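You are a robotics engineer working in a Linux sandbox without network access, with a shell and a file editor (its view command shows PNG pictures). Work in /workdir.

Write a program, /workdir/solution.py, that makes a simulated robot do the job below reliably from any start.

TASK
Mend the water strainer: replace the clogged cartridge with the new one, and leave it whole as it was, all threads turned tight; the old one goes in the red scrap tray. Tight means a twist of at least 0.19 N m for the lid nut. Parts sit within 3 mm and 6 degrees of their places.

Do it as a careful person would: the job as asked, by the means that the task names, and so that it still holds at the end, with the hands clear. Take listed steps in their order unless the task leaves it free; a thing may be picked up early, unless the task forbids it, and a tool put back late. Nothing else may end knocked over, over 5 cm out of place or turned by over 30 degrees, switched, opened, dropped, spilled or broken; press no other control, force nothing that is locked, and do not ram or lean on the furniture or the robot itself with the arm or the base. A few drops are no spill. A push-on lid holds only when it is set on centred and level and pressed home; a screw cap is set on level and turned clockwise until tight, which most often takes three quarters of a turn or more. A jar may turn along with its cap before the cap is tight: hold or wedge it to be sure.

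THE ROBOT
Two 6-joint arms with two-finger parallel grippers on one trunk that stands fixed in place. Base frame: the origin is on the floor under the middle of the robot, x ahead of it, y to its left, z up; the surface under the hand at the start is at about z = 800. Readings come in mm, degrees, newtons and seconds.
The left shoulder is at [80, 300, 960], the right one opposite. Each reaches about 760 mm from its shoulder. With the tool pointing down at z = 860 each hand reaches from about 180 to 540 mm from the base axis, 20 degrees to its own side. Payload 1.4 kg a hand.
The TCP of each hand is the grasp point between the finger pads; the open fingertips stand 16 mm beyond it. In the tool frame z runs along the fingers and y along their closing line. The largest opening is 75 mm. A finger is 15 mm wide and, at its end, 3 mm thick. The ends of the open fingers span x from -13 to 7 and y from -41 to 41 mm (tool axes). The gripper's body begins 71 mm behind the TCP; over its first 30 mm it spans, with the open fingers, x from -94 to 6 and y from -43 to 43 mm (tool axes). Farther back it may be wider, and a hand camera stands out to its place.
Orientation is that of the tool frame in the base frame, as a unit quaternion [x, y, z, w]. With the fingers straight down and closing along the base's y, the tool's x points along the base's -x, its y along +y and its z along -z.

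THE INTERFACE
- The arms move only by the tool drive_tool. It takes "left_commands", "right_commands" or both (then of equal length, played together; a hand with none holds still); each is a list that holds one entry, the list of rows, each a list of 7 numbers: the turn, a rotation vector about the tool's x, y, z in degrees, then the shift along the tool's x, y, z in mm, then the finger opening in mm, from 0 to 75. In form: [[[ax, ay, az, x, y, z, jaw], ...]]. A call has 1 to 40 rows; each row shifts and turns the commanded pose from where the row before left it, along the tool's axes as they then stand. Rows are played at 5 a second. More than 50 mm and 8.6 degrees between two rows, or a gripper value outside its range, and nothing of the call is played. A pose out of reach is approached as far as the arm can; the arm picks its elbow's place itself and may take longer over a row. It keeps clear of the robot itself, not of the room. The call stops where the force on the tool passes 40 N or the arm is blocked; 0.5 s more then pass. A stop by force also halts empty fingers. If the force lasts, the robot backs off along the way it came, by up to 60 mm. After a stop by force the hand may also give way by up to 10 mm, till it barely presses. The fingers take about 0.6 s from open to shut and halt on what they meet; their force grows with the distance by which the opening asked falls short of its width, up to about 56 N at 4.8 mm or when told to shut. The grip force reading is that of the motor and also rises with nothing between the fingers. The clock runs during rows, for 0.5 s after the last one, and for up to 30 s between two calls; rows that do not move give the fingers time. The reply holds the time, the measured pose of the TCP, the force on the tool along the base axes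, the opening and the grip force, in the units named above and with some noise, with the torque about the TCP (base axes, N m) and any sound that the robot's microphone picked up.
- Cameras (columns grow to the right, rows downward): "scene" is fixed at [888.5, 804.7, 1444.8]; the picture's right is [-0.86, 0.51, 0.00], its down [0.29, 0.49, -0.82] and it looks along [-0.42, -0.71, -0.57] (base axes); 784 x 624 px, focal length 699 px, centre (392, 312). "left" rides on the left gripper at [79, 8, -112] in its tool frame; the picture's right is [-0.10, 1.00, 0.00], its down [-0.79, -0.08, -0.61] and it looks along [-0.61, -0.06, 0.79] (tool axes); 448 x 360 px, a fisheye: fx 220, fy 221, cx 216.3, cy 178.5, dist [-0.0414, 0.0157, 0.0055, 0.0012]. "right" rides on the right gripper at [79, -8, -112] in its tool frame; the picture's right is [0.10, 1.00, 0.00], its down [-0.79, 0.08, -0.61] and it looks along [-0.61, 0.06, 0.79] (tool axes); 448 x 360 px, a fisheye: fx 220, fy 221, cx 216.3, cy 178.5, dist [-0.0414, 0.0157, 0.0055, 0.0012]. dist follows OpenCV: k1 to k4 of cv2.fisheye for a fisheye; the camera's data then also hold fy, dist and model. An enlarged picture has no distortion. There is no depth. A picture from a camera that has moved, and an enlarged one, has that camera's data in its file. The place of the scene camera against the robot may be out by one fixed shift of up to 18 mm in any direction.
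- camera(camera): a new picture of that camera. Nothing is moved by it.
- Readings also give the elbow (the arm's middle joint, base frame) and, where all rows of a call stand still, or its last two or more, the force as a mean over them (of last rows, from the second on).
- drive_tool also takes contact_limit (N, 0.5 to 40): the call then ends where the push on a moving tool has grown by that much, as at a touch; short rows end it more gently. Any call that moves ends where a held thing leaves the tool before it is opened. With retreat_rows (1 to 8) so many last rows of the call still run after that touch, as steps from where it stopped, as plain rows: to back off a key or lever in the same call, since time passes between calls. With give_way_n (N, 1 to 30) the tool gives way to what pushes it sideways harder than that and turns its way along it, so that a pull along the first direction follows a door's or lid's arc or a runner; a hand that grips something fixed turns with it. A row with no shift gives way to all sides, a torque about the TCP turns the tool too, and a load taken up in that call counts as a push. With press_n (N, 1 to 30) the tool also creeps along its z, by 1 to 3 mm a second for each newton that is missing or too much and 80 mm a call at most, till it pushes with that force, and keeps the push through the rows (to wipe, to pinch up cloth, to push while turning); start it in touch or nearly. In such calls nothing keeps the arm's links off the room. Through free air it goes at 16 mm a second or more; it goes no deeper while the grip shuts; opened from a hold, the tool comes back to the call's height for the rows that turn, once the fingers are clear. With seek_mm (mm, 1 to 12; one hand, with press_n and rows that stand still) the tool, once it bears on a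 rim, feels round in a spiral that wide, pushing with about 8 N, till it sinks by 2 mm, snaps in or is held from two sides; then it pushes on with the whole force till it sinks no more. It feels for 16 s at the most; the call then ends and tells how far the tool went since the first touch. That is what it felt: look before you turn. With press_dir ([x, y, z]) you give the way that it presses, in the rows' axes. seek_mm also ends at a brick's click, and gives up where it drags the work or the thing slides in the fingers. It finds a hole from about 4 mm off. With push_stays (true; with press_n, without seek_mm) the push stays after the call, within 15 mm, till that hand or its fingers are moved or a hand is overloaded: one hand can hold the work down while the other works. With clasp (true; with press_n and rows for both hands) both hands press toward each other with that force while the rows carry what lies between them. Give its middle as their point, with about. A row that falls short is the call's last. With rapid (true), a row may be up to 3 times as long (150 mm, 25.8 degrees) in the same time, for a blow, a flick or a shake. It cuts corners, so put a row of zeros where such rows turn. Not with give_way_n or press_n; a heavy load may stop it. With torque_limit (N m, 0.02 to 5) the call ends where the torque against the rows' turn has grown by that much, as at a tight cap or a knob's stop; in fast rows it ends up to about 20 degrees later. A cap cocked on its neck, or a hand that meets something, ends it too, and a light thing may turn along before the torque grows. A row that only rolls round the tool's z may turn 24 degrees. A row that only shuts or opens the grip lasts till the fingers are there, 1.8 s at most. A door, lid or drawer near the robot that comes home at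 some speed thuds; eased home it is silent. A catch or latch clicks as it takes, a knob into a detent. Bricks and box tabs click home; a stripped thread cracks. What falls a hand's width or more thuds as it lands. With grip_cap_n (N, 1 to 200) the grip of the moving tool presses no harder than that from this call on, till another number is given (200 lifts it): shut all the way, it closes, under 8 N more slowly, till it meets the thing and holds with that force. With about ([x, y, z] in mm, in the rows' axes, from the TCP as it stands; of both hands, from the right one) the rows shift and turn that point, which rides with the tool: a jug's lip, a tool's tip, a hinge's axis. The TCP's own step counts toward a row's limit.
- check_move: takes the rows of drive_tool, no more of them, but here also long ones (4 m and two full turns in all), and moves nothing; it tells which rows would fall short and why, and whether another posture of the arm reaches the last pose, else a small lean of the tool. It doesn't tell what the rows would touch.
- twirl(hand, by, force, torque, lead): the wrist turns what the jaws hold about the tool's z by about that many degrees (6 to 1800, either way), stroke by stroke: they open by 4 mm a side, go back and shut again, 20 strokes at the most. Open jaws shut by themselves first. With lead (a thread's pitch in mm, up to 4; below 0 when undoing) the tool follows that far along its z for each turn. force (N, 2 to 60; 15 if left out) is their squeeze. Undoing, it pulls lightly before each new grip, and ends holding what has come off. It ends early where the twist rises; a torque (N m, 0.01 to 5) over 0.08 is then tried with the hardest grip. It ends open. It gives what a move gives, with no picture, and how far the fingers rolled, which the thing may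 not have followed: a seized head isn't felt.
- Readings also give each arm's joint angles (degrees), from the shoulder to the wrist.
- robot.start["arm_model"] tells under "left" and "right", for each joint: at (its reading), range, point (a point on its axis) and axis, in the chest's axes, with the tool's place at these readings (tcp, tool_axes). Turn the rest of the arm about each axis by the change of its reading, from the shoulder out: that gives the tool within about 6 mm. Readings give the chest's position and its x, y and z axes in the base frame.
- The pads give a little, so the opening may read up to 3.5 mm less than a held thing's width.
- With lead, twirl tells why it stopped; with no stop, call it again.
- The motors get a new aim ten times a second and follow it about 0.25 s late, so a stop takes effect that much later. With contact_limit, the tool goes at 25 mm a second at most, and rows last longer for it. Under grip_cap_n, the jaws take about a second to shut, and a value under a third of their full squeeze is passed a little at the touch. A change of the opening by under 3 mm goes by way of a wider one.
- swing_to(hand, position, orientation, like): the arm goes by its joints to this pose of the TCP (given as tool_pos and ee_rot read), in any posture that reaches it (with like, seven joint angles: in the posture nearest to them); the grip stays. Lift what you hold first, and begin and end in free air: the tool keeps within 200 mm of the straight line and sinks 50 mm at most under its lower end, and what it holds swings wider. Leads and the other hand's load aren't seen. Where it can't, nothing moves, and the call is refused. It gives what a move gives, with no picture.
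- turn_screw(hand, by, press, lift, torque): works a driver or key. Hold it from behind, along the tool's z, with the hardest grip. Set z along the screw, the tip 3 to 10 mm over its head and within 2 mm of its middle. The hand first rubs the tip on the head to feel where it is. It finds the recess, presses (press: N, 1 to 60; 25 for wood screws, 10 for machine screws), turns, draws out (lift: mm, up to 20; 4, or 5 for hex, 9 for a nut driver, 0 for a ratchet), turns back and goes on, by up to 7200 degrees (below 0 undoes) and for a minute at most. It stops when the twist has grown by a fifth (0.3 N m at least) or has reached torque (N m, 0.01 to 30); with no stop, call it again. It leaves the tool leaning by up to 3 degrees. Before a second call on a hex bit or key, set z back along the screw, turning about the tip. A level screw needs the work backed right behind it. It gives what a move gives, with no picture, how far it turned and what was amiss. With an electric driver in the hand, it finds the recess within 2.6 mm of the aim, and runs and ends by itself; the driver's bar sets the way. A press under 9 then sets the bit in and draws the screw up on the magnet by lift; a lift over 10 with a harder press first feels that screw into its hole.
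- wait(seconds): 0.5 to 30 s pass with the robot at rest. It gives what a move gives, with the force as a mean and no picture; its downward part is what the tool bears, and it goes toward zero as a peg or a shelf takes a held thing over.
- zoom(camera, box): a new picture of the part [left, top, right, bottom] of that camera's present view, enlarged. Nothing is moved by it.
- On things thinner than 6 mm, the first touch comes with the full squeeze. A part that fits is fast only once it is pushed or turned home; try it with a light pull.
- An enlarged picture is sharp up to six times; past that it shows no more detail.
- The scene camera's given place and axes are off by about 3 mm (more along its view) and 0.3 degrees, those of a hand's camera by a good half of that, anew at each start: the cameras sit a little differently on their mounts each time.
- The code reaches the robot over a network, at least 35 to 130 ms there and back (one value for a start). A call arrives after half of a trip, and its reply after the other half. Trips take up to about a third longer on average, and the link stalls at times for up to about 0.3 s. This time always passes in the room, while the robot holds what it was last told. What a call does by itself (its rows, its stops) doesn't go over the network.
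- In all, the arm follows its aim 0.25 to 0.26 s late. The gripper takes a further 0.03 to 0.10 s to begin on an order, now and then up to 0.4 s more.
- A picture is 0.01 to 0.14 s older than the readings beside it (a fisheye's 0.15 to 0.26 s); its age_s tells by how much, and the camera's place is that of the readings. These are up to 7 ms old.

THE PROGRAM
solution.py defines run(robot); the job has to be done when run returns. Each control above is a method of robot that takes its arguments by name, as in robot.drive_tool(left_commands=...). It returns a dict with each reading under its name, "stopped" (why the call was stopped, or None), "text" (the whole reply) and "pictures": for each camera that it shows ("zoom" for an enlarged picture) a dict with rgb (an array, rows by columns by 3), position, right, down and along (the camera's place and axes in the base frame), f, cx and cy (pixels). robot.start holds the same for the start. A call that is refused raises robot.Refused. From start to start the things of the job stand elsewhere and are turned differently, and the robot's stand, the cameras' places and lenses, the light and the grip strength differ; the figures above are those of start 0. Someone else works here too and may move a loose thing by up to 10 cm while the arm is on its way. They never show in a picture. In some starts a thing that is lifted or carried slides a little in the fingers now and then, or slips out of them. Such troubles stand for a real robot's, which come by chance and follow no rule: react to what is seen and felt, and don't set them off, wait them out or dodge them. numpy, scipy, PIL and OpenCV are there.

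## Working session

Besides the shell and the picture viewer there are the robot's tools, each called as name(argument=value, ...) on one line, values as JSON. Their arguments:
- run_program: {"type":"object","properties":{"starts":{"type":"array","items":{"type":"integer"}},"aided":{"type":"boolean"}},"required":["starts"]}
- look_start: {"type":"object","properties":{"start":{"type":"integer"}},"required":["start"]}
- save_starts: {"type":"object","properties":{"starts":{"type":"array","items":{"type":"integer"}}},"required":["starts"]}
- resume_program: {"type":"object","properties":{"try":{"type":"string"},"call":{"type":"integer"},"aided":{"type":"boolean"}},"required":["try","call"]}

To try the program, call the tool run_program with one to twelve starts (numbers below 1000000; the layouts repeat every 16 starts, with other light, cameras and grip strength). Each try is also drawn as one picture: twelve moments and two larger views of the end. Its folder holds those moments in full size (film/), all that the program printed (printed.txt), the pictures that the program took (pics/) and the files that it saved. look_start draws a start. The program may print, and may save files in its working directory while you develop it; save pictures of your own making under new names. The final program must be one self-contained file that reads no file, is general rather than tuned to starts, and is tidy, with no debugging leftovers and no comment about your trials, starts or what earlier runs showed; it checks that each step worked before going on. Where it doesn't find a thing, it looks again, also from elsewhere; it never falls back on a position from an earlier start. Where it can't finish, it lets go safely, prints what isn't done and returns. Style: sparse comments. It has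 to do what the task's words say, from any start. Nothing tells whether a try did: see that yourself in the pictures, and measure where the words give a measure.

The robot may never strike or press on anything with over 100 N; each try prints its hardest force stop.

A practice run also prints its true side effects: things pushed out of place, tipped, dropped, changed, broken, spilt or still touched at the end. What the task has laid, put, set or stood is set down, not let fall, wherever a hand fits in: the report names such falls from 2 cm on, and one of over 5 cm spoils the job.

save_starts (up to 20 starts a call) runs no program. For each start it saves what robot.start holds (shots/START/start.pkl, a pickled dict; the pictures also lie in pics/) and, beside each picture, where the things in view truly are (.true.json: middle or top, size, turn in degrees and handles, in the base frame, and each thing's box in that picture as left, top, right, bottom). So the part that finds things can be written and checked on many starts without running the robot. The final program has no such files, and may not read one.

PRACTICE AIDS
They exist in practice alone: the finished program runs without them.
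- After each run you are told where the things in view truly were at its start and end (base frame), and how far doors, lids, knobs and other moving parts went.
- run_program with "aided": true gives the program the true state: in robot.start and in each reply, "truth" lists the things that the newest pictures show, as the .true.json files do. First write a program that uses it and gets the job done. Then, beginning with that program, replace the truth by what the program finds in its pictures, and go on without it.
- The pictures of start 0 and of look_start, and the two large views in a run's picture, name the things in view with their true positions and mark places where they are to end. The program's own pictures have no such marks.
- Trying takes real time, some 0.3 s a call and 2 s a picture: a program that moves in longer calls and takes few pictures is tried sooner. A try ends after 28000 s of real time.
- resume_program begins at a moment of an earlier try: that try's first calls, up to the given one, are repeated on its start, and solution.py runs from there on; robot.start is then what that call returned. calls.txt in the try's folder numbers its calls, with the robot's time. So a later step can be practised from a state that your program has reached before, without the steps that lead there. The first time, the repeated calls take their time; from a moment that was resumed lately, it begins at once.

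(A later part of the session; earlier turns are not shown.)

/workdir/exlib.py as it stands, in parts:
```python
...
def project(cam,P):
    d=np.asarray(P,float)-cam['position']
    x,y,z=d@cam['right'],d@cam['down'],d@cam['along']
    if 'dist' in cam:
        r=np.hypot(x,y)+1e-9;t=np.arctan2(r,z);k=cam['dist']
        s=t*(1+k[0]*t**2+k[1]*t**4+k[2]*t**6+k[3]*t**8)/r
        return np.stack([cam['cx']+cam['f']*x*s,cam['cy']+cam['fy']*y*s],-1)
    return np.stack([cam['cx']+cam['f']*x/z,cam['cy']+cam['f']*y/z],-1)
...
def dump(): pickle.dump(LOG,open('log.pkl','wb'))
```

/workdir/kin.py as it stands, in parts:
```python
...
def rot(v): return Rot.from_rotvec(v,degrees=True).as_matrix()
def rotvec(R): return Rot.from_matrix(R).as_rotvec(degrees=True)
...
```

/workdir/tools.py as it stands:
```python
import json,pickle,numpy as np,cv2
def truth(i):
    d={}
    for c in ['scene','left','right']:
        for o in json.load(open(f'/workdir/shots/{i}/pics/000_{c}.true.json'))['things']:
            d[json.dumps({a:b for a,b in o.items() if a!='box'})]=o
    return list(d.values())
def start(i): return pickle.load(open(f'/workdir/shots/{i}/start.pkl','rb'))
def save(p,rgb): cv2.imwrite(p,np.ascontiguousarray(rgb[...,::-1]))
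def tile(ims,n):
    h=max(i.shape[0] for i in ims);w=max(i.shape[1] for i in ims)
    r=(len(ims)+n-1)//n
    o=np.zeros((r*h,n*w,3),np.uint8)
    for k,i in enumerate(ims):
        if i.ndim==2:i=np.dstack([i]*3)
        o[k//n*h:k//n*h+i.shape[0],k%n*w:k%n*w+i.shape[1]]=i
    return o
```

run_program(starts=[0,9,14], aided=true)

```text
start 0: the program ran to its end; ended at 60 s after 66 calls; force stops 0; side effects: strainer leaflet is still touched; picture: runs/004_start0/film.png
truly, at the start (base frame, mm): strainer body middle [378.0, -104.0, 830.0], turned -77.0 degrees; new cartridge middle [478.0, -89.0, 825.0], turned 152.0 degrees; strainer lid middle [378.0, -104.0, 854.0], turned -77.0 degrees; lid nut middle [365.0, -50.0, 858.0], turned -77.0 degrees; lid nut middle [391.0, -159.0, 858.0], turned -77.0 degrees; red scrap tray top [418.0, 113.0, 804.0], turned -89.0 degrees; strainer leaflet middle [383.0, 401.0, 933.0], turned -92.0 degrees; spares board middle [395.0, -372.0, 810.0], turned -101.0 degrees; scrap tray middle [418.0, 113.0, 815.0], turned -89.0 degrees; tool head middle [555.0, -304.0, 825.0], turned 147.0 degrees; green sample pin middle [570.0, 229.0, 831.0], turned -90.0 degrees; yellow sample pin middle [548.0, 157.0, 831.0], turned -90.0 degrees; silver sample puck middle [570.0, 250.0, 812.0], turned -90.0 degrees; white sample pin middle [540.0, 133.0, 831.0], turned -90.0 degrees; yellow sample pin middle [590.0, 243.0, 831.0], turned -90.0 degrees; green sample pin middle [572.0, 157.0, 831.0], turned -90.0 degrees
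truly, at the end (base frame, mm): strainer body middle [378.0, -104.0, 830.0], turned -77.0 degrees; new cartridge middle [478.0, -89.0, 825.0], turned 152.0 degrees; strainer lid middle [378.0, -104.0, 854.0], turned -77.0 degrees; lid nut middle [365.0, -50.0, 858.0], turned -77.0 degrees; lid nut middle [391.0, -159.0, 858.0], turned -77.0 degrees; red scrap tray top [418.0, 113.0, 804.0], turned -89.0 degrees; scrap tray middle [418.0, 113.0, 815.0], turned -89.0 degrees; white sample pin middle [540.0, 133.0, 831.0], turned -90.0 degrees; yellow sample pin middle [548.0, 157.0, 831.0], turned -90.0 degrees; red sample pin middle [560.0, 119.0, 831.0], turned -90.0 degrees; green sample pin middle [572.0, 157.0, 831.0], turned -90.0 degrees; green sample pin middle [570.0, 229.0, 831.0], turned -90.0 degrees; red sample puck middle [560.0, 140.0, 812.0], turned -90.0 degrees; blue sample pin middle [580.0, 133.0, 831.0], turned -90.0 degrees; silver sample puck middle [570.0, 250.0, 812.0], turned -90.0 degrees; yellow sample pin middle [590.0, 243.0, 831.0], turned -90.0 degrees
truly, parts that move: scan button slides from 0 (shut) to 3 (open) mm: -0 at the start, -0 to -0 on the way, -0 at the end; right shutter button slides from 0 (shut) to 3 (open) mm: -0 at the start, -0 to -0 on the way, -0 at the end; left shutter button slides from 0 (shut) to 3 (open) mm: -0 at the start, -0 to -0 on the way, -0 at the end
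5.7, -1.3] T [-0.01, -0.04, 0.03] w 74.9 0.0 q [ 47.   46.9  50.8  66.8  78.1 -36.2] None ['left hand out of reach, approached as far as the arm can: row 1 (row 1: the arm would meet the other arm; short by 9.0 mm and 6.0 degrees)']
left 7 t 46.4 p [390.6 -67.6 923.9] e [39.9 19.4 13.9] [ -8.   -5.8 -64.9] F [-5.5, 6.0, -2.1] T [-0.04, -0.03, 0.05] w 74.9 0.1 q [ 47.   47.3  50.2  67.3  78.1 -36.6] None ['left hand out of reach, approached as far as the arm can: row 1 (row 1: the arm would meet the other arm; short by 5.0 mm and 5.0 degrees)']
left 8 t 48.4 p [403.2 -99.3 928.4] e [-10.9   8.2   6.1] [  2.9  -3.9 -31.2] F [-2.2, 4.9, -2.9] T [-0.22, 0.01, 0.08] w 74.9 0.1 q [ 46.1  62.4  21.3  84.5  66.1 -69.9] None ['left hand out of reach, approached as far as the arm can: row 6 (row 6: joint 4 at its end (1 is at the shoulder); short by 8.0 mm and 7.0 degrees)']
left 9 t 49.3 p [389.6 -94.8 915.7] e [19.6 51.7 -7.6] [  3.6   1.4 -85.9] F [5.0, -4.7, 1.9] T [0.07, -0.03, 0.0] w 74.9 0.1 q [ 46.5  59.   30.8  81.3  65.  -68.6] None ['left hand out of reach, approached as far as the arm can: row 1 (row 1: the arm would meet the other arm; short by 4.0 mm and 4.0 degrees)']
left 10 t 50.4 p [ 398.  -101.8  923.9] e [12.  25.7  3.7] [  3.1  -3.  -53.1] F [-2.2, 3.2, -3.4] T [-0.2, 0.12, 0.06] w 74.9 0.0 q [ 46.4  62.5  22.1  84.6  65.1 -71.6] None ['left hand out of reach, approached as far as the arm can: row 2 (row 2: joint 4 at its end (1 is at the shoulder); short by 4.0 mm and 5.0 degrees)']
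left 11 t 51.7 p [ 401.6 -105.1  923.9] e [19.4 14.5 -7.6] [ -7.5  -3.6 -52.6] F [-2.7, 5.1, -3.8] T [-0.6, -0.13, 0.02] w 74.9 0.0 q [ 46.4  63.7  19.9  84.9  65.2 -72.5] None ['left hand out of reach, approached as far as the arm can: row 1 (row 1: the arm would meet the other arm; short by 6.0 mm and 4.0 degrees)']
left 12 t 52.7 p [401.4 -99.9 912.2] e [ 14.2 -30.  -12.4] [ -6.9  -1.4 -39.5] F [3.0, -2.3, -0.4] T [-0.06, -0.13, 0.04] w 74.9 0.0 q [ 46.1  63.8  22.2  84.9  65.1 -75.8] None ['left hand out of reach, approached as far as the arm can: row 1 (row 1: joint 4 at its end (1 is at the shoulder); short by 10.0 mm and 3.0 degrees)']
left 13 t 54.0 p [383.6 -89.  915.3] e [ 40.9  -0.4 -20.2] [ -6.9   0.9 -10. ] F [5.6, -4.3, 0.5] T [-0.01, -0.09, 0.03] w 74.9 0.0 q [ 46.6  58.1  32.2  86.2  64.3 -91.4] None ['left hand out of reach, approached as far as the arm can: row 3 (row 3: joint 4 at its end (1 is at the shoulder); short by 3.0 mm and 3.0 degrees)']

start 9: the program ran to its end; ended at 72 s after 66 calls; force stops 0; side effects: none; picture: runs/004_start9/film.png
truly, at the start (base frame, mm): strainer body middle [361.0, 25.0, 830.0], turned -29.0 degrees; new cartridge middle [479.0, -139.0, 825.0], turned 15.0 degrees; strainer lid middle [361.0, 25.0, 854.0], turned -29.0 degrees; lid nut middle [312.0, 52.0, 858.0], turned -29.0 degrees; lid nut middle [410.0, -2.0, 858.0], turned -29.0 degrees; red scrap tray top [411.0, 198.0, 804.0], turned -88.0 degrees; spares board middle [328.0, -168.0, 810.0], turned -90.0 degrees; scrap tray middle [411.0, 198.0, 815.0], turned -88.0 degrees; white sample pin middle [540.0, 233.0, 831.0], turned -90.0 degrees; yellow sample pin middle [548.0, 257.0, 831.0], turned -90.0 degrees; red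 sample pin middle [560.0, 219.0, 831.0], turned -90.0 degrees; strainer leaflet middle [358.0, 495.0, 933.0], turned -88.0 degrees; red sample puck middle [560.0, 240.0, 812.0], turned -90.0 degrees; green sample pin middle [572.0, 257.0, 831.0], turned -90.0 degrees; blue sample pin middle [580.0, 233.0, 831.0], turned -90.0 degrees; tool head middle [555.0, -204.0, 825.0], turned 147.0 degrees
truly, at the end (base frame, mm): strainer body middle [361.0, 25.0, 830.0], turned -29.0 degrees; new cartridge middle [479.0, -139.0, 825.0], turned 15.0 degrees; strainer lid middle [361.0, 25.0, 854.0], turned -29.0 degrees; lid nut middle [312.0, 52.0, 858.0], turned -29.0 degrees; lid nut middle [410.0, -2.0, 858.0], turned -29.0 degrees; red scrap tray top [411.0, 198.0, 804.0], turned -88.0 degrees; spares board middle [328.0, -168.0, 810.0], turned -90.0 degrees; scrap tray middle [411.0, 198.0, 815.0], turned -88.0 degrees; tool head middle [555.0, -204.0, 825.0], turned 147.0 degrees; left shutter lamp middle [552.0, -423.0, 885.0], turned -90.0 degrees; white sample pin middle [540.0, 233.0, 831.0], turned -90.0 degrees; yellow sample pin middle [548.0, 257.0, 831.0], turned -90.0 degrees; red sample pin middle [560.0, 219.0, 831.0], turned -90.0 degrees; red sample puck middle [560.0, 240.0, 812.0], turned -90.0 degrees; green sample pin middle [572.0, 257.0, 831.0], turned -90.0 degrees; blue sample pin middle [580.0, 233.0, 831.0], turned -90.0 degrees
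truly, parts that move: right shutter button slides from 0 (shut) to 3 (open) mm: -0 at the start, -0 to -0 on the way, -0 at the end; left shutter button slides from 0 (shut) to 3 (open) mm: -0 at the start, -0 to -0 on the way, -0 at the end; scan button slides from 0 (shut) to 3 (open) mm: -0 at the start, -0 to -0 on the way, -0 at the end; left mirror knob turns from -150 (shut) to 150 (open) degrees: 0 at the start, 0 to 0 on the way, 0 at the end
 3.4] [-2.8 -2.8 -0.5] F [-3.7, 4.0, -1.6] T [0.03, -0.01, -0.08] w 74.9 0.0 q [45.7 45.4 56.5 74.  90.1  2.7] None ['left hand out of reach, approached as far as the arm can: row 3 (row 3: the arm would meet the other arm; short by 4.0 mm and 1.0 degrees)']
left 1 t 41.4 p [335.8  -4.1 906.3] e [-2.7  5.8 -3.9] [ 0.4  0.6 -0.3] F [2.79, -2.62, 0.66] T [-0.01, 0.03, 0.0] w 74.9 0.1 q [47.9 23.8 92.3 44.7 91.6  4.9] None []
left 2 t 43.0 p [355.6   7.7 940.5] e [-2.1  4.7 -8.5] [ 0.2 -0.1  0.5] F [-0.06, -0.4, -2.02] T [-0.03, -0.06, 0.06] w 74.9 0.0 q [44.9 23.2 85.3 51.6 91.2  2.7] None []
left 3 t 44.8 p [330.2  55.4 907.4] e [ 0.9  0.1 -2.6] [-0.3 -0.7  0.3] F [2.93, -3.48, 0.29] T [0.0, 0.01, 0.06] w 74.9 0.0 q [42.3 21.5 94.7 53.1 90.3  0.1] None []
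left 4 t 47.1 p [364.8  44.3 955.3] e [-2.2  6.   5.8] [-1.2 -1.3  1.1] F [-3.93, 4.0, -1.86] T [-0.08, -0.02, 0.03] w 74.9 0.1 q [ 42.8  36.9  61.1  80.3  90.  -26.4] None []
left 5 t 49.1 p [347.2  11.8 946. ] e [-0.1  5.6  6.6] [-1.2 -1.1 -0.5] F [-4.34, 5.02, -2.19] T [-0.02, -0.02, -0.04] w 74.9 0.0 q [44.9 41.1 56.2 81.2 90.   1.6] None []
left 6 t 51.3 p [330.4  16.1 923.4] e [-1.2  5.2 -2.4] [0.7 0.3 0.6] F [2.63, -2.68, 0.51] T [0.06, 0.02, 0.02] w 74.9 0.1 q [ 44.9  11.1 107.4  32.9  83.4 -12.1] None []
left 7 t 53.5 p [332.6  10.2 946.9] e [-2.8  5.   6.1] [-1.9 -1.1  0.8] F [-3.39, 3.91, -1.73] T [-0.06, -0.02, 0.0] w 74.9 0.1 q [ 48.7  36.9  62.9  78.2  89.5 -20.3] None []
left 8 t 55.7 p [341.   -9.5 938.7] e [-0.8  3.8 11.8] [-1.8 -1.   0.7] F [-0.04, 0.1, 1.2] T [0.02, 0.05, 0.01] w 74.9 0.0 q [ 52.4  38.3  62.5  77.2  89.7 -51.3] None []
left 9 t 58.7 p [359.6  65.5 918.6] e [-1.   3.6 -2. ] [ 0.5  0.1 -0.7] F [2.93, -2.48, 0.49] T [0.06, 0.02, -0.03] w 74.9 0.1 q [37.9 16.5 99.5 44.6 87.3 -8.6] None []
left 10 t 60.7 p [317.8 -11.9 930.4] e [-1.8  5.6  4.7] [-1.1 -1.3  0.7] F [-3.17, 3.45, -1.3] T [-0.03, -0.06, 0.02] w 74.9 0.1 q [ 50.1  19.5  93.1  46.1  86.6 -10.3] None []
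left 11 t 62.9 p [313.5  70.2 916.2] e [-4.6  2.9  3.3] [-1.4 -1.1 -0.8] F [-3.04, 3.3, -1.27] T [-0.05, -0.02, -0.02] w 74.9 0.1 q [41.3 24.6 88.9 64.8 89.7  5.8] None []
left 12 t 65.3 p [330.3  53.9 915. ] e [-2.3  5.3  3.9] [-1.5 -1.   0.9] F [-3.13, 3.73, -1.26] T [-0.02, -0.01, -0.01] w 74.9 0.1 q [ 45.4  28.7  83.1  66.5  89.6 -28.1] None []
left 13 t 67.8 p [329.9  52.5 940.6] e [-3.1  1.5 -1.8] [-0.3  0.3 -0.9] F [2.69, -2.72, 1.07] T [-0.02, 0.04, -0.02] w 74.9 0.1 q [42.1 21.5 87.  61.6 90.3  4.3] None []

start 14: the program ran to its end; ended at 72 s after 67 calls; force stops 0; side effects: none; picture: runs/004_start14/film.png
truly, at the start (base frame, mm): strainer body middle [375.0, 6.0, 830.0], turned -107.0 degrees; new cartridge middle [464.0, 20.0, 825.0], turned 3.0 degrees; strainer lid middle [375.0, 6.0, 854.0], turned -107.0 degrees; lid nut middle [392.0, 60.0, 858.0], turned -107.0 degrees; lid nut middle [359.0, -47.0, 858.0], turned -107.0 degrees; red scrap tray top [341.0, 218.0, 804.0], turned -91.0 degrees; spares board middle [383.0, -274.0, 810.0], turned -103.0 degrees; left shutter lamp middle [552.0, -423.0, 885.0], turned -90.0 degrees; tool head middle [555.0, -204.0, 825.0], turned 147.0 degrees; x-ray lamp middle [514.0, -500.0, 885.0], turned -90.0 degrees; scrap tray middle [341.0, 218.0, 815.0], turned -91.0 degrees; right shutter lamp middle [499.0, -576.0, 885.0], turned -90.0 degrees; left mirror knob middle [640.0, -437.0, 1039.0], turned to 0.0 degrees (shut -150.0, open 150.0); scan button middle [688.0, -100.0, 863.0], slid to -0.0 (shut 0.0, open 3.0); white sample pin middle [540.0, 234.0, 831.0], turned -90.0 degrees; red sample pin middle [560.0, 219.0, 831.0], turned -90.0 degrees
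truly, at the end (base frame, mm): strainer body middle [375.0, 6.0, 830.0], turned -107.0 degrees; new cartridge middle [464.0, 20.0, 825.0], turned 3.0 degrees; strainer lid middle [375.0, 6.0, 854.0], turned -107.0 degrees; lid nut middle [392.0, 60.0, 858.0], turned -107.0 degrees; lid nut middle [359.0, -47.0, 858.0], turned -107.0 degrees; red scrap tray top [341.0, 218.0, 804.0], turned -91.0 degrees; spares board middle [383.0, -274.0, 810.0], turned -103.0 degrees; scrap tray middle [341.0, 218.0, 815.0], turned -91.0 degrees; tool head middle [555.0, -204.0, 825.0], turned 147.0 degrees; white sample pin middle [540.0, 234.0, 831.0], turned -90.0 degrees; yellow sample pin middle [548.0, 257.0, 831.0], turned -90.0 degrees; red sample pin middle [560.0, 219.0, 831.0], turned -90.0 degrees; red sample puck middle [560.0, 240.0, 812.0], turned -90.0 degrees; green sample pin middle [572.0, 257.0, 831.0], turned -90.0 degrees; blue sample pin middle [580.0, 234.0, 831.0], turned -90.0 degrees; left shutter lamp middle [552.0, -423.0, 885.0], turned -90.0 degrees
truly, parts that move: left mirror knob turns from -150 (shut) to 150 (open) degrees: 0 at the start, 0 to 0 on the way, 0 at the end; scan button slides from 0 (shut) to 3 (open) mm: -0 at the start, -0 to -0 on the way, -0 at the end; right shutter button slides from 0 (shut) to 3 (open) mm: -0 at the start, -0 to -0 on the way, -0 at the end; left shutter button slides from 0 (shut) to 3 (open) mm: -0 at the start, -0 to -0 on the way, -0 at the end; voltage dial turns from 0 (shut) to 270 (open) degrees: 270 at the start, 270 to 270 on the way, 270 at the end
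6] [ 29.3 -17.9  -3. ] F [-4.21, -1.99, -1.01] T [-0.08, -0.08, -0.07] w 75.2 0.1 q [ 37.8  15.1 105.4  26.9  49.3 -90.2] None []
left 0 t 36.9 p [354.2  -3.  913.8] e [1.  2.  7.6] [-0.7 -0.   0.7] F [0.81, 0.58, 1.3] T [0.0, 0.03, 0.01] w 75.2 0.0 q [45.8 24.9 89.1 45.5 90.8  3.3] None []
left 1 t 38.7 p [375.1  25.4 940.5] e [ 0.  -1.1  3.3] [-0.1 -0.9  0.2] F [-4.18, 3.07, -1.43] T [0.02, -0.05, 0.04] w 75.2 0.1 q [41.4 45.7 49.6 83.9 90.4 -1.4] None []
left 2 t 40.5 p [340.5  24.1 945.5] e [ 2.4  3.1 -4.1] [ 1.   0.9 -0.1] F [2.41, -2.22, 1.28] T [0.06, 0.0, 0.01] w 75.2 0.1 q [44.6 19.3 89.4 52.7 90.6  1.4] None []
left 3 t 42.5 p [397.2  37.  908.2] e [-6.9  3.7  0.7] [0.8 0.7 0.2] F [-4.15, 2.23, -0.96] T [0.07, 0.07, 0.03] w 75.2 0.1 q [37.9 27.8 85.9 47.4 88.5 -4.7] None []
left 4 t 45.5 p [363.6 -12.9 908.9] e [ 1.9  5.7 -8.1] [1.1 0.3 1.3] F [-1.65, 1.77, -1.88] T [-0.04, -0.06, 0.04] w 75.2 0.2 q [ 41.2  27.7  86.9  48.5  66.1 -52.1] None []
left 5 t 48.2 p [363.8  11.2 910.3] e [ 1.3  1.7 -9.1] [ 0.3  0.9 -0.3] F [1.14, 0.2, -1.14] T [-0.04, -0.03, -0.01] w 75.2 0.0 q [43.2 25.6 88.7 46.6 88.1 -4.2] None []
left 6 t 50.6 p [355.1 -15.7 933.5] e [1.2 1.2 4. ] [-0.2 -0.7 -0.3] F [-3.95, 4.47, -2.05] T [-0.01, 0.01, -0.06] w 75.2 0.0 q [43.9 48.  47.2 84.1 90.3 33.1] None []
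left 7 t 53.6 p [350.  -26.5 928.5] e [-1.2 -0.1 -9. ] [ 1.2  1.1 -0.9] F [4.37, -4.63, 1.26] T [0.07, 0.0, -0.02] w 75.2 0.1 q [42.7 39.  63.9 78.7 90.2 93.8] None []
left 8 t 55.8 p [348.5  32.  911.1] e [-0.3  0.9 -6.2] [0.5 1.5 1. ] F [3.19, -3.5, 0.46] T [0.0, 0.06, 0.03] w 75.2 0.0 q [ 49.   27.3  86.3  64.8 118.9  84. ] None []
left 9 t 58.9 p [380.7   2.  938.3] e [-2.1 -1.4  3.5] [-0.3 -0.9  0.4] F [-4.61, 3.85, -2.05] T [-0.03, -0.05, 0.07] w 75.2 0.1 q [42.3 38.4 61.8 69.7 94.1 22. ] None []
left 10 t 60.4 p [398.6  -8.7 904.6] e [-2.  -0.  -7.7] [0.4 1.7 0.8] F [4.17, -3.94, 0.36] T [0.02, 0.05, 0.02] w 75.2 0.1 q [42.7 36.  73.9 52.7 95.4 17.5] None []
left 11 t 63.4 p [365.8  31.9 928.3] e [ 3.7 -3.1 -7. ] [-0.3  0.9 -0.2] F [4.04, -3.18, 0.83] T [-0.06, -0.03, 0.0] w 75.2 0.1 q [ 43.   29.3  78.1  69.4 108.8  79.4] None []
left 12 t 65.0 p [366.7  48.3 933.4] e [ 0.2  0.6 -5.7] [0.  1.5 0.7] F [3.26, -3.27, 1.06] T [-0.03, 0.03, 0.04] w 75.2 0.1 q [ 45.4  24.4  85.4  64.1 118.3  75.5] None []
left 13 t 67.4 p [392.9   4.1 917.1] e [-1.6 -1.5  4.1] [ 0.1 -0.9  0.2] F [-4.99, 3.5, -1.5] T [-0.03, -0.09, 0.06] w 75.2 0.1 q [40.7 40.5 63.  67.9 96.7 37.6] None []
```

```bash
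cd /workdir; cat > t1.py <<'E'
from tools import *
from kin import *
from exlib import project
import sys
def rrect(hx,hy,r,z,n=6):
    P=[]
    for k,(sx,sy) in enumerate([(1,1),(-1,1),(-1,-1),(1,-1)]):
        for a in np.radians(np.linspace(0,90,n)+90*k): P.append([sx*(hx-r)+r*np.cos(a),sy*(hy-r)+r*np.sin(a),z])
    return np.array(P+P[:1])
def circ(x,y,r,z): a=np.linspace(0,2*np.pi,40);return np.c_[x+r*np.cos(a),y+r*np.sin(a),0*a+z]
ims=[]
for st in [0,9,14]:
    L=[l for l in pickle.load(open(f'runs/004_start{st}/log.pkl','rb')) if 'body' in l]
    for l in L[1:28:7]:
        c=l['r']['pictures']['zoom'];im=c['rgb'].copy();b=l['body']
        for P in [rrect(70,26,6,850),circ(56,0,12.5,866),circ(-56,0,12.5,866),circ(0,0,22,866)]:
            u=project(c,P@rot([0,0,b['yaw']]).T+[*b['centre'][:2],0])
            cv2.polylines(im,[np.int32(u*16-8)],False,(255,255,0),1,cv2.LINE_AA,4)
        ims.append(cv2.resize(im,None,fx=.8,fy=.8,interpolation=cv2.INTER_AREA))
save('v/a.png',tile(ims,4))
E
python3 t1.py
```

```text
Traceback (most recent call last):
  File "/workdir/t1.py", line 17, in <module>
    u=project(c,P@rot([0,0,b['yaw']]).T+[*b['centre'][:2],0])
  File "/workdir/exlib.py", line 4, in project
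    d=np.asarray(P,float)-cam['position']
      ^^
NameError: name 'np' is not defined
```

View /workdir/v/a.png

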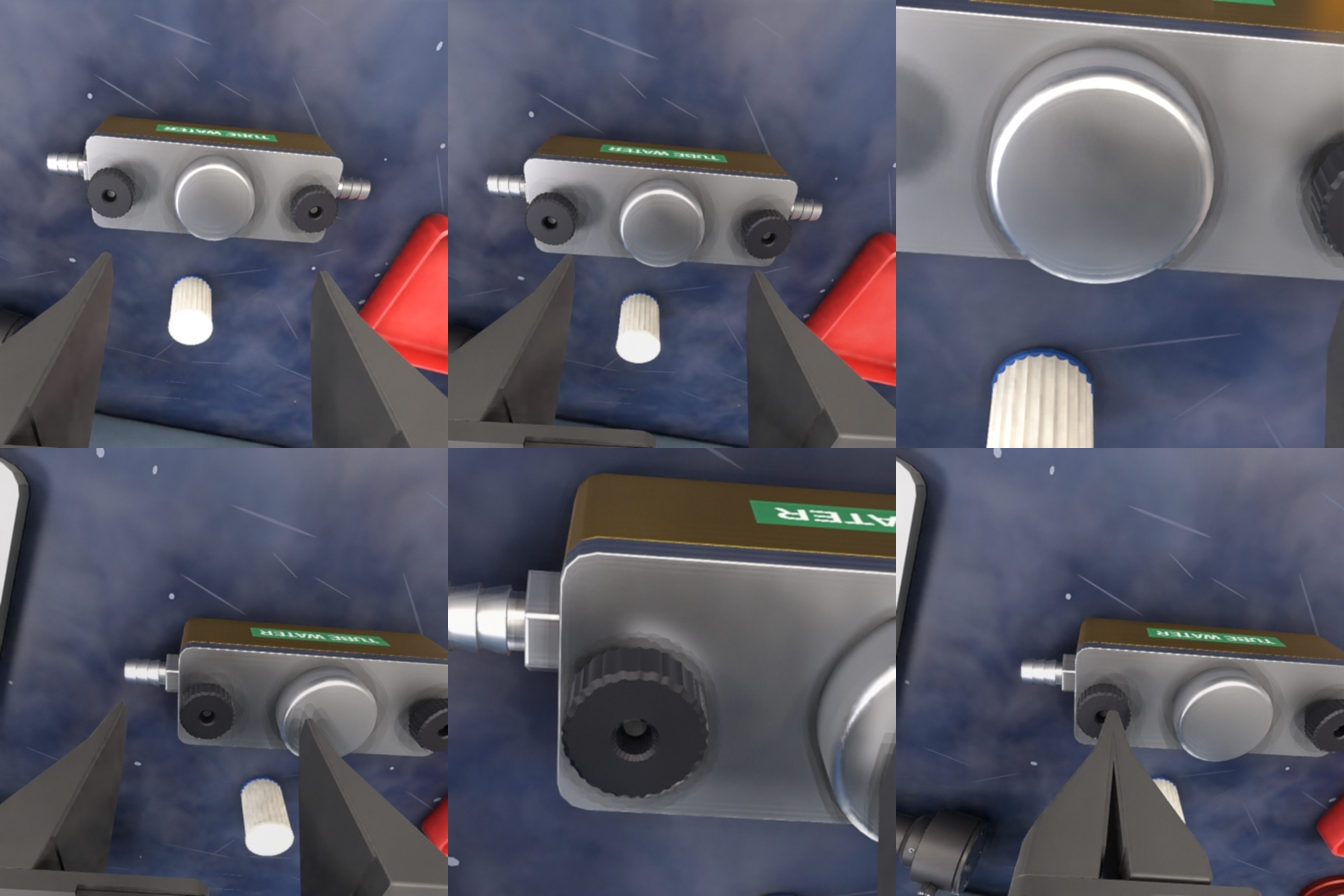

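```bash
cd /workdir; sed -i '1s/.*/import pickle, cv2, numpy as np/' exlib.py; rm v/a.png; python3 t1.py
```

```text
(no output)
```

View /workdir/v/a.png

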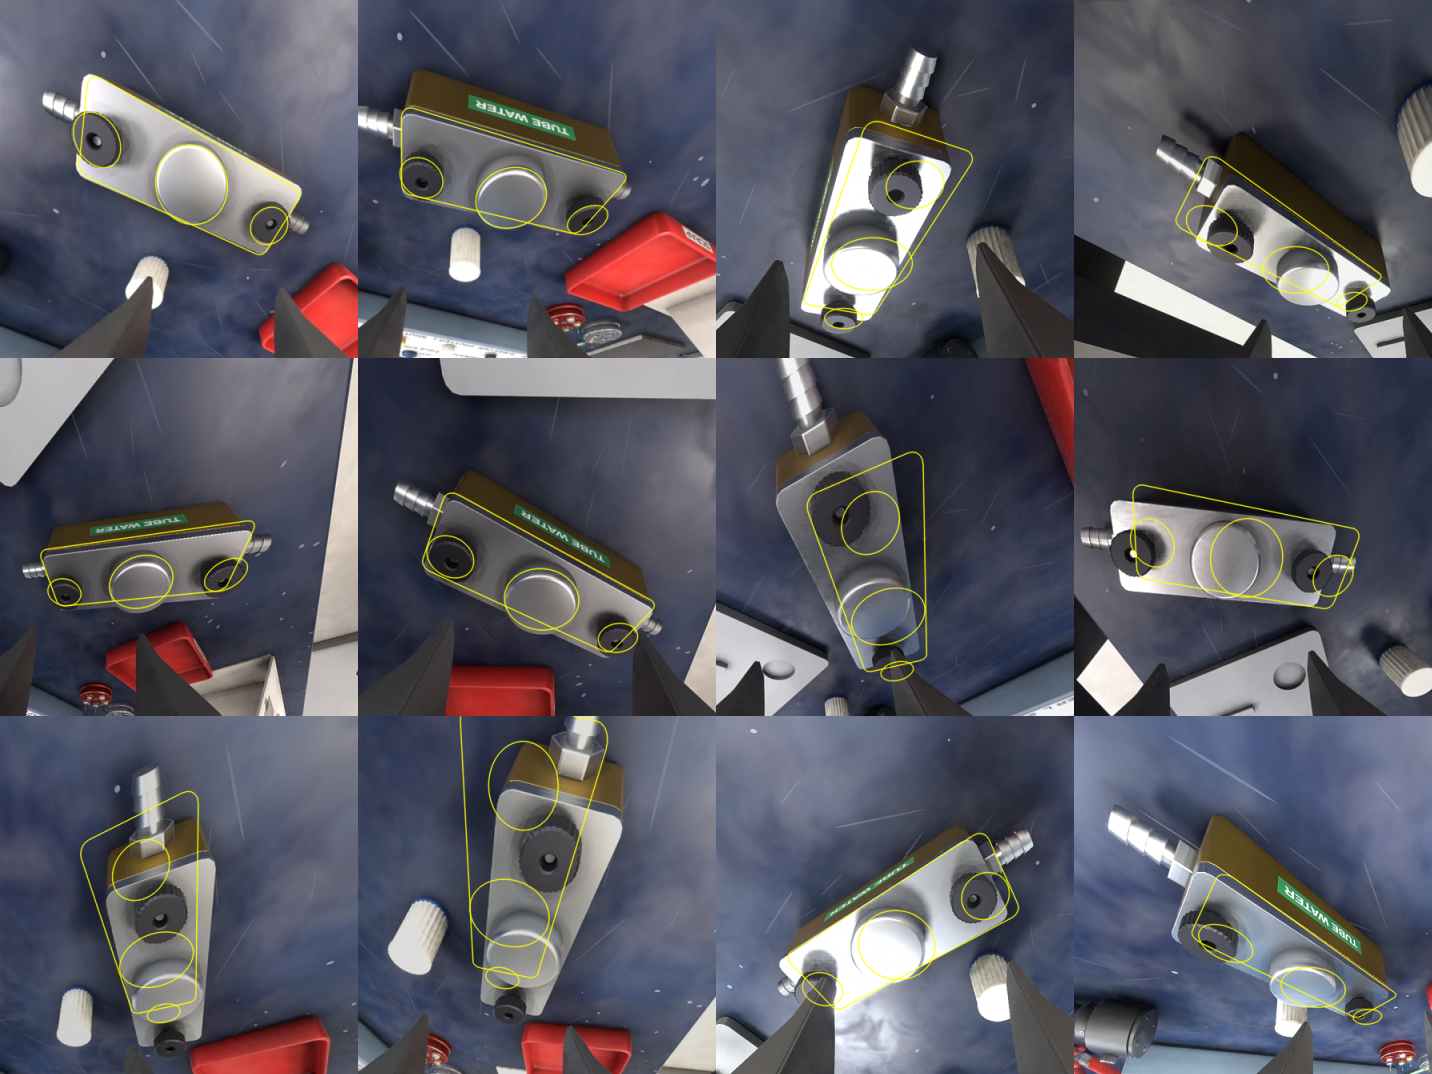

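```bash
cd /workdir; cat > t2.py <<'E'
from tools import *
from kin import *
from exlib import project
for st in [0,9,14]:
    L=[l for l in pickle.load(open(f'runs/004_start{st}/log.pkl','rb')) if 'body' in l]
    for l in L[1:28:7]:
        c=l['r']['pictures']['zoom']
        print(l['h'],l['box'],c['f'],c['cx'],c['cy'],np.round((c['position']-l['p'])@l['R'],1),np.round(c['along']@l['R'],3),c['rgb'].shape,l['q'],c['age_s'],[k for k in c if k not in('f','cx','cy','position','along','right','down','rgb','age_s')])
E
python3 t2.py; cat runs/004_start14/pics/0{03,05}_zoom.json
```

```text
right [94, 0, 305, 211] 304.8 268.6 393.5 [  79.1   -6.9 -112.3] [-0.61  0.06  0.79] (448, 448, 3) [33.8 45.9 53.9 79.4 89.5  1.5] 0.225 []
right [147, 0, 351, 204] 304.9 137.3 406.5 [  79.2   -6.9 -112.4] [-0.611  0.06   0.79 ] (448, 448, 3) [ 28.3   9.1 105.6  37.   92.9   5.9] 0.202 []
left [141, 41, 306, 207] 475.2 201.6 378.7 [  79.4    7.8 -112.1] [-0.609 -0.059  0.791] (448, 448, 3) [51.2 37.8 67.9 56.6 90.1 -0.6] 0.2 []
left [87, 0, 272, 185] 333.5 324.4 436.6 [  79.3    8.  -112.7] [-0.609 -0.06   0.791] (448, 448, 3) [ 46.1  62.4  21.3  84.5  66.1 -69.9] 0.197 []
right [148, 0, 376, 227] 255.0 111.1 375.1 [  79.5   -9.  -112.3] [-0.612  0.061  0.789] (448, 448, 3) [43.2 37.3 70.5 53.8 89.1 -3.4] 0.18 []
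right [129, 32, 295, 199] 460.5 237.0 399.1 [  80.1   -8.2 -112.7] [-0.609  0.059  0.791] (448, 448, 3) [ 46.3  32.   69.7  69.5  84.5 -38. ] 0.206 []
left [149, 0, 347, 197] 317.1 138.4 417.0 [  78.6    7.4 -112. ] [-0.611 -0.06   0.789] (448, 448, 3) [47.9 23.8 92.3 44.7 91.6  4.9] 0.205 []
left [127, 0, 319, 191] 346.1 204.7 423.4 [  78.3    7.7 -112.4] [-0.608 -0.059  0.792] (448, 448, 3) [ 52.4  38.3  62.5  77.2  89.7 -51.3] 0.203 []
right [180, 0, 359, 179] 325.9 80.7 447.1 [  77.8   -7.1 -111.6] [-0.61   0.059  0.79 ] (448, 448, 3) [36.6 22.1 89.3 40.  86.7 -6.5] 0.212 []
right [137, 0, 328, 191] 343.0 178.3 426.3 [  78.5   -7.7 -112.1] [-0.607  0.06   0.793] (448, 448, 3) [ 45.3  17.2  98.2  31.5  81.7 -26.4] 0.195 []
left [119, 36, 292, 209] 443.0 256.0 377.3 [  79.     8.2 -112.5] [-0.608 -0.061  0.792] (448, 448, 3) [41.4 45.7 49.6 83.9 90.4 -1.4] 0.172 []
left [60, 0, 259, 199] 286.6 368.4 414.7 [  78.7    7.3 -111.7] [-0.609 -0.059  0.791] (448, 448, 3) [ 49.   27.3  86.3  64.8 118.9  84. ] 0.187 []cat: runs/004_start14/pics/003_zoom.json: No such file or directory
cat: runs/004_start14/pics/005_zoom.json: No such file or directory
```

```bash
cd /workdir; cat > vis.py <<'E'
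import cv2
import numpy as np
from scipy.ndimage import map_coordinates
from kin import rot, rotvec, down
from exlib import project

def prism(x, y, hx, hy, r, z0, z1): return (x, y, hx, hy, r, z0, z1)
def disc(x, r, z0, z1): return (x, 0, r, r, r, z0, z1)

def outline(x, y, hx, hy, r, z, step=2.0):
    """Points and outward normals round a rounded rectangle."""
    pts, normals = [], []
    for k, (sx, sy) in enumerate([(1, 1), (-1, 1), (-1, -1), (1, -1)]):
        corner = np.array([x + sx * (hx - r), y + sy * (hy - r)])
        n = max(2, int(r * np.pi / 2 / step))
        for a in (k + (np.arange(n) + .5) / n) * np.pi / 2:
            normals.append([np.cos(a), np.sin(a)]); pts.append(corner + r * np.array(normals[-1]))
        out = np.array([np.cos((k + 1) * np.pi / 2), np.sin((k + 1) * np.pi / 2)])
        length = 2 * ((hy if k % 2 else hx) - r)
        n = int(length / step)
        for d in (np.arange(n) + .5) / max(n, 1) * length:
            normals.append(out); pts.append(corner + r * out + d * np.array([-out[1], out[0]]))
    return np.c_[pts, np.full(len(pts), z)], np.c_[normals, np.zeros(len(pts))]

LIGHT, BRASS, GREEN = 0, 1, 2

def hidden(P, eye, solids):
    d = eye - P
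    d /= np.linalg.norm(d, axis=1)[:, None]
    Q = P[:, None] + d[:, None] * np.r_[1:12:1., 12:110:2.5][None, :, None]
    out = np.zeros(len(P), bool)
    for x, y, hx, hy, r, z0, z1 in solids:
        ax = np.maximum(np.abs(Q[..., 0] - x) - hx + r, 0); ay = np.maximum(np.abs(Q[..., 1] - y) - hy + r, 0)
        out |= ((np.hypot(ax, ay) < r - .05) & (Q[..., 2] > z0 + .05) & (Q[..., 2] < z1 - .05)).any(1)
    return out

class Edges:
    """Collects model edges: a point, a step across the edge to its outside, a step along it."""
    def __init__(s, eye): s.eye = eye; s.rows = []; s.tags=[]
    def add(s, P, out, along, chan, sign, tag):
        n = len(P)
        s.rows.append(np.c_[P, np.broadcast_to(out, (n, 3)), np.broadcast_to(along, (n, 3)), np.full(n, chan), np.full(n, sign)]); s.tags += [tag] * n
    def rim(s, shape, z, chan, sign, side='all', out=None, step=2.0, tag=''):
        P, N = outline(*shape[:5], z, step)
        v = s.eye - P
        facing = (v * N).sum(1) / np.linalg.norm(v, axis=1)
        k = {'all': facing > -2, 'near': facing > .06, 'far': facing < -.02}[side]
        s.add(P[k], N[k] if out is None else out, np.cross([0, 0, 1], N[k]), chan, sign, tag)
    def sides(s, shape, z0, z1, chan, sign, step=2.0, tag=''):
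        P, N = outline(*shape[:5], z0, .3 if shape[2] < 30 else 1)
        facing = ((s.eye - P) * N).sum(1)
        for i in np.nonzero(facing * np.roll(facing, -1) < 0)[0]:
            z = np.arange(z0 + step / 2, z1, step)
            s.add(np.c_[np.tile(P[i, :2], (len(z), 1)), z], N[i], [0, 0, 1], chan, sign, tag)
    def visible(s, solids):
        E = np.vstack(s.rows); k = ~hidden(E[:, :3] + .15 * E[:, 3:6], s.eye, solids)
        s.tags = np.array(s.tags)[k]
        return E[k]

BODY = prism(0, 0, 70, 26, 6, 0, 42)
PLATE = prism(0, 0, 70, 26, 6, 42, 50)
DOME = disc(0, 22, 50, 66)
BARBS = [prism(sx * 85, 0, 16, 10, 1, 11, 31) for sx in (-1, 1)]
UP = np.array([0, 0, 1.])
def strainer(eye, nuts=(-1, 1)):
    e = Edges(eye); solids = [BODY, PLATE, DOME] + BARBS
    e.rim(BODY, 0, BRASS, 1, 'near', -UP, tag='bot')
    e.rim(BODY, 42, BRASS, 1, 'near', UP, tag='btop')
    e.sides(BODY, 2, 40, BRASS, 1, tag='bside')
    e.rim(PLATE, 50, LIGHT, 1, 'far', tag='lfar')
    e.rim(PLATE, 50, LIGHT, 1, 'near', tag='lnear')
    for k in nuts:
        n = disc(56 * k, 12.3, 55, 66); solids.append(n)
        e.rim(n, 66, LIGHT, -1, 'far', step=1.2, tag='nfar')
        e.rim(n, 55, LIGHT, -1, 'near', -UP, step=1.2, tag='nnear')
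        e.sides(n, 55, 66, LIGHT, -1, step=1.2, tag='nside')
    E = e.visible(solids); strainer.tags = e.tags
    return E

def channels(rgb):
    im = cv2.GaussianBlur(rgb.astype(np.float32), (0, 0), .7)
    r, g, b = np.moveaxis(im, -1, 0)
    total = r + g + b + 45
    return [np.log(total), 3 * (r + .5 * g - 1.5 * b) / total, 3 * (2 * g - r - b) / total]

def in_picture(cam, E, R, t):
    P = E[:, :3] @ R.T + t
    u = project(cam, P)
    tan = project(cam, P + .1 * E[:, 6:9] @ R.T) - u
    n = np.c_[tan[:, 1], -tan[:, 0]] / (np.linalg.norm(tan, axis=1)[:, None] + 1e-9)
    n *= np.sign(((project(cam, P + .1 * E[:, 3:6] @ R.T) - u) * n).sum(1))[:, None]
    return P, u, n

def sample(img, u): return map_coordinates(img, [u[..., 1] - .5, u[..., 0] - .5], order=1, mode='nearest')

def usable(cam, u):
    h, w = cam['rgb'].shape[:2]
    x, y = u[..., 0].astype(int), u[..., 1].astype(int)
    ok = (x > 2) & (y > 2) & (x < w - 3) & (y < h - 3)
    if 'mask' in cam: ok &= cam['mask'][np.clip(y, 0, h - 1), np.clip(x, 0, w - 1)] == 0
    return ok

def eye_in(cam, R, t): return (cam['position'] - t) @ R

def scale_at(cam, t): return cam['f'] / max((t - cam['position']) @ cam['along'], 30)

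def coarse(cam, model, R, t, reach, turns=(0,), lifts=(0,), step=2.5, keep=4):
    ch = channels(cam['rgb']); sig = max(1., .6 * step * scale_at(cam, t))
    grads = []
    for c in ch:
        gy, gx = np.gradient(c); m = np.hypot(gx, gy)
        k = 1 / (m + .05)
        grads.append(cv2.GaussianBlur(np.dstack([gx * k, gy * k]), (0, 0), sig) * sig)
    grads = np.array(grads); h, w = ch[0].shape
    g = np.arange(-reach, reach + .1, step); shifts = np.array([[x, y, 0] for x in g for y in g])
    found = []
    for a in turns:
        Ra = rot([0, 0, a]) @ R
        E = model(eye_in(cam, Ra, t))[::2]
        for dz in lifts:
            P, u, n = in_picture(cam, E, Ra, t + [0, 0, dz])
            U = project(cam, P[None] + shifts[:, None])
            G = grads[E[:, 9].astype(int), np.clip(U[..., 1].astype(int), 0, h - 1), np.clip(U[..., 0].astype(int), 0, w - 1)]
            score = (np.clip(-(G * n).sum(-1) * E[:, 10], -.3, .8) * usable(cam, U)).mean(1)
            found += [(score[i], Ra, t + shifts[i] + [0, 0, dz]) for i in np.argsort(-score)[:keep]]
    found.sort(key=lambda f: -f[0])
    return found[:keep]

def refine(cam, model, R, t, sigma=(15, 15, 15, 5, 5, 5), prior=None, widths=(4, 3, 2, 1.5, 1, .7, .5, .4, .4), pivot=(0, 0, 50)):
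    ch = channels(cam['rgb']); R0, t0 = prior or (R, t); W0 = 1 / np.array(sigma, float) ** 2
    pivot = np.array(pivot, float)
    for it, width in enumerate(widths):
        if it % 3 == 0: E = model(eye_in(cam, R, t))
        P, u, n = in_picture(cam, E, R, t); c = t + R @ pivot
        px = cam['f'] / np.maximum((P - cam['position']) @ cam['along'], 30)
        w = np.maximum(width * px, 1.2)
        off = np.linspace(-2, 2, 33)[None] * w[:, None]
        U = u[:, None] + off[..., None] * n[:, None]
        g = np.zeros(off.shape)
        for k in set(E[:, 9].astype(int)):
            m = E[:, 9] == k
            g[m] = sample(ch[k], U[m] - .75 * n[m, None]) - sample(ch[k], U[m] + .75 * n[m, None])
        g = np.maximum(g * E[:, 10:11], 0)
        like = g ** 2 * np.exp(-.5 * (off / w[:, None]) ** 2)
        best = off[np.arange(len(off)), like.argmax(1)]
        near = g ** 3 * (np.abs(off - best[:, None]) <= np.maximum(1.5, w / 4)[:, None]) + 1e-12
        d = (near * off).sum(1) / near.sum(1)
        strength = g[np.arange(len(off)), like.argmax(1)]
        ok = usable(cam, u)
        good = ok * strength ** 2 / (strength ** 2 + .06 ** 2)
        J = np.zeros((len(P), 6))
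        for k in range(3):
            e = np.eye(3)[k]
            J[:, k] = ((project(cam, P + .1 * e) - u) * n).sum(1) * 10
            J[:, 3 + k] = ((project(cam, P + np.radians(.1) * np.cross(e, P - c)) - u) * n).sum(1) * 10
        x0 = np.r_[t0 + R0 @ pivot - c, rotvec(R0 @ R.T)]; x = np.zeros(6)
        for _ in range(4):
            wt = good / (1 + ((d - J @ x) / (.6 * w)) ** 2) / (3 * w) ** 2
            H = J.T @ (J * wt[:, None]) + np.diag(W0)
            x = np.linalg.solve(H, J.T @ (wt * d) + W0 * x0)
        R = rot(x[3:]) @ R; t = c + x[:3] - R @ pivot
    res = (d - J @ x)
    hit = good * np.exp(-.5 * (res / np.maximum(.5 * px, 1)) ** 2)
    return dict(R=R, t=t, score=hit.sum() / max(ok.sum(), .5 * len(ok)), res=res / px, hit=hit, good=good, u=u, n=n, cov=np.linalg.inv(H), seen=ok.mean())

def locate(cam, model, R, t, reach, turns=(0,), lifts=(0,), **kw):
    fits = [refine(cam, model, Rc, tc, prior=(R, t), **kw) for _, Rc, tc in coarse(cam, model, R, t, reach, turns, lifts)]
    return max(fits, key=lambda f: f['score'])

def finger_mask(cam, p, R, jaw):
    m = np.zeros(cam['rgb'].shape[:2], np.uint8)
    for s in (-1, 1):
        P = [[x, s * (jaw / 2 + y), z] for z, xs, ys in [(17, (-8, 6), (-1, 4.5)), (-20, (-25, 8), (-1, 17)), (-60, (-70, 9), (-1, 34))] for x in xs for y in ys]
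        u = project(cam, np.array(P) @ R.T + p)
        cv2.fillConvexPoly(m, cv2.convexHull(np.int32(np.clip(u, -5e3, 5e3))), 1)
    return m

def draw(cam, f):
    im = cam['rgb'].copy()
    if 'mask' in cam:
        cs, _ = cv2.findContours(cam['mask'], cv2.RETR_LIST, cv2.CHAIN_APPROX_SIMPLE); cv2.drawContours(im, cs, -1, (0, 255, 255), 1)
    for u, h in zip(f['u'], f['hit']):
        if np.abs(u).max() < 3000: cv2.circle(im, (int(u[0] * 16 - 8), int(u[1] * 16 - 8)), 10, (0, 255, 0) if h > .4 else (255, 0, 0), -1, cv2.LINE_AA, 4)
    cv2.putText(im, '%.2f' % f['score'], (5, 18), 0, .6, (255, 255, 0), 2)
    return im
E
cat > t3.py <<'E'
from tools import *
from vis import *
import time,collections
ims=[];out=[];res=collections.defaultdict(list)
t0=time.time()
for st in [0,9,14]:
    L=pickle.load(open(f'runs/004_start{st}/log.pkl','rb'))
    for i,l in enumerate([l for l in L if 'body' in l]):
        c=l['r']['pictures']['zoom'];b=l['body'];c['mask']=finger_mask(c,l['p'],l['R'],75)
        R,t=rot([0,0,b['yaw']]),np.array([*b['centre'][:2],800.])
        f=locate(c,strainer,R,t,40,(-6,-3,0,3,6),(-12,0,12))
        f=refine(c,strainer,f['R'],f['t'],prior=(R,t),widths=(.7,.5,.4))
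        for g,r,h in zip(strainer.tags,f['res'],f['good']):
            if h>.5 and f['score']>.4: res[g].append(r)
        # true tool pose
        dR=R@f['R'].T; p=dR@(l['p']-f['t'])+t
        out.append(dict(st=st,h=l['h'],p=l['p'],R=l['R'],q=l['q'],dp=p-l['p'],dR=rotvec(dR),score=f['score'],cp=l['cp'],cR=l['cR']))
        if i%7==1: ims.append(cv2.resize(draw(c,f),None,fx=.8,fy=.8,interpolation=cv2.INTER_AREA))
print(time.time()-t0)
for g,r in res.items(): print(g,len(r),np.round(np.median(r),2),np.round(np.std(r),2))
pickle.dump(out,open('cal.pkl','wb'))
print(np.round([o['score'] for o in out],2))
save('v/a.png',tile(ims,4))
E
python3 t3.py
```

```text
200.2984161376953
bot 4374 -0.05 0.17
btop 4876 0.1 0.19
bside 2903 0.16 0.28
lfar 6732 0.03 0.22
lnear 4971 0.07 0.1
nfar 4275 -0.27 0.46
nnear 4345 -0.42 0.48
nside 2837 -0.01 0.26
[0.81 0.81 0.83 0.85 0.75 0.86 0.8  0.79 0.75 0.82 0.83 0.86 0.82 0.82
 0.81 0.79 0.79 0.73 0.81 0.82 0.82 0.82 0.78 0.81 0.77 0.77 0.78 0.8
 0.83 0.81 0.82 0.82 0.83 0.79 0.82 0.82 0.82 0.83 0.84 0.81 0.77 0.83
 0.89 0.84 0.83 0.69 0.81 0.88 0.71 0.85 0.88 0.76 0.82 0.75 0.82 0.77
 0.85 0.78 0.82 0.84 0.84 0.83 0.81 0.79 0.79 0.79 0.79 0.79 0.79 0.78
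 0.75 0.9  0.79 0.78 0.82 0.84 0.83 0.85 0.78 0.86 0.81 0.83 0.81 0.84]
```

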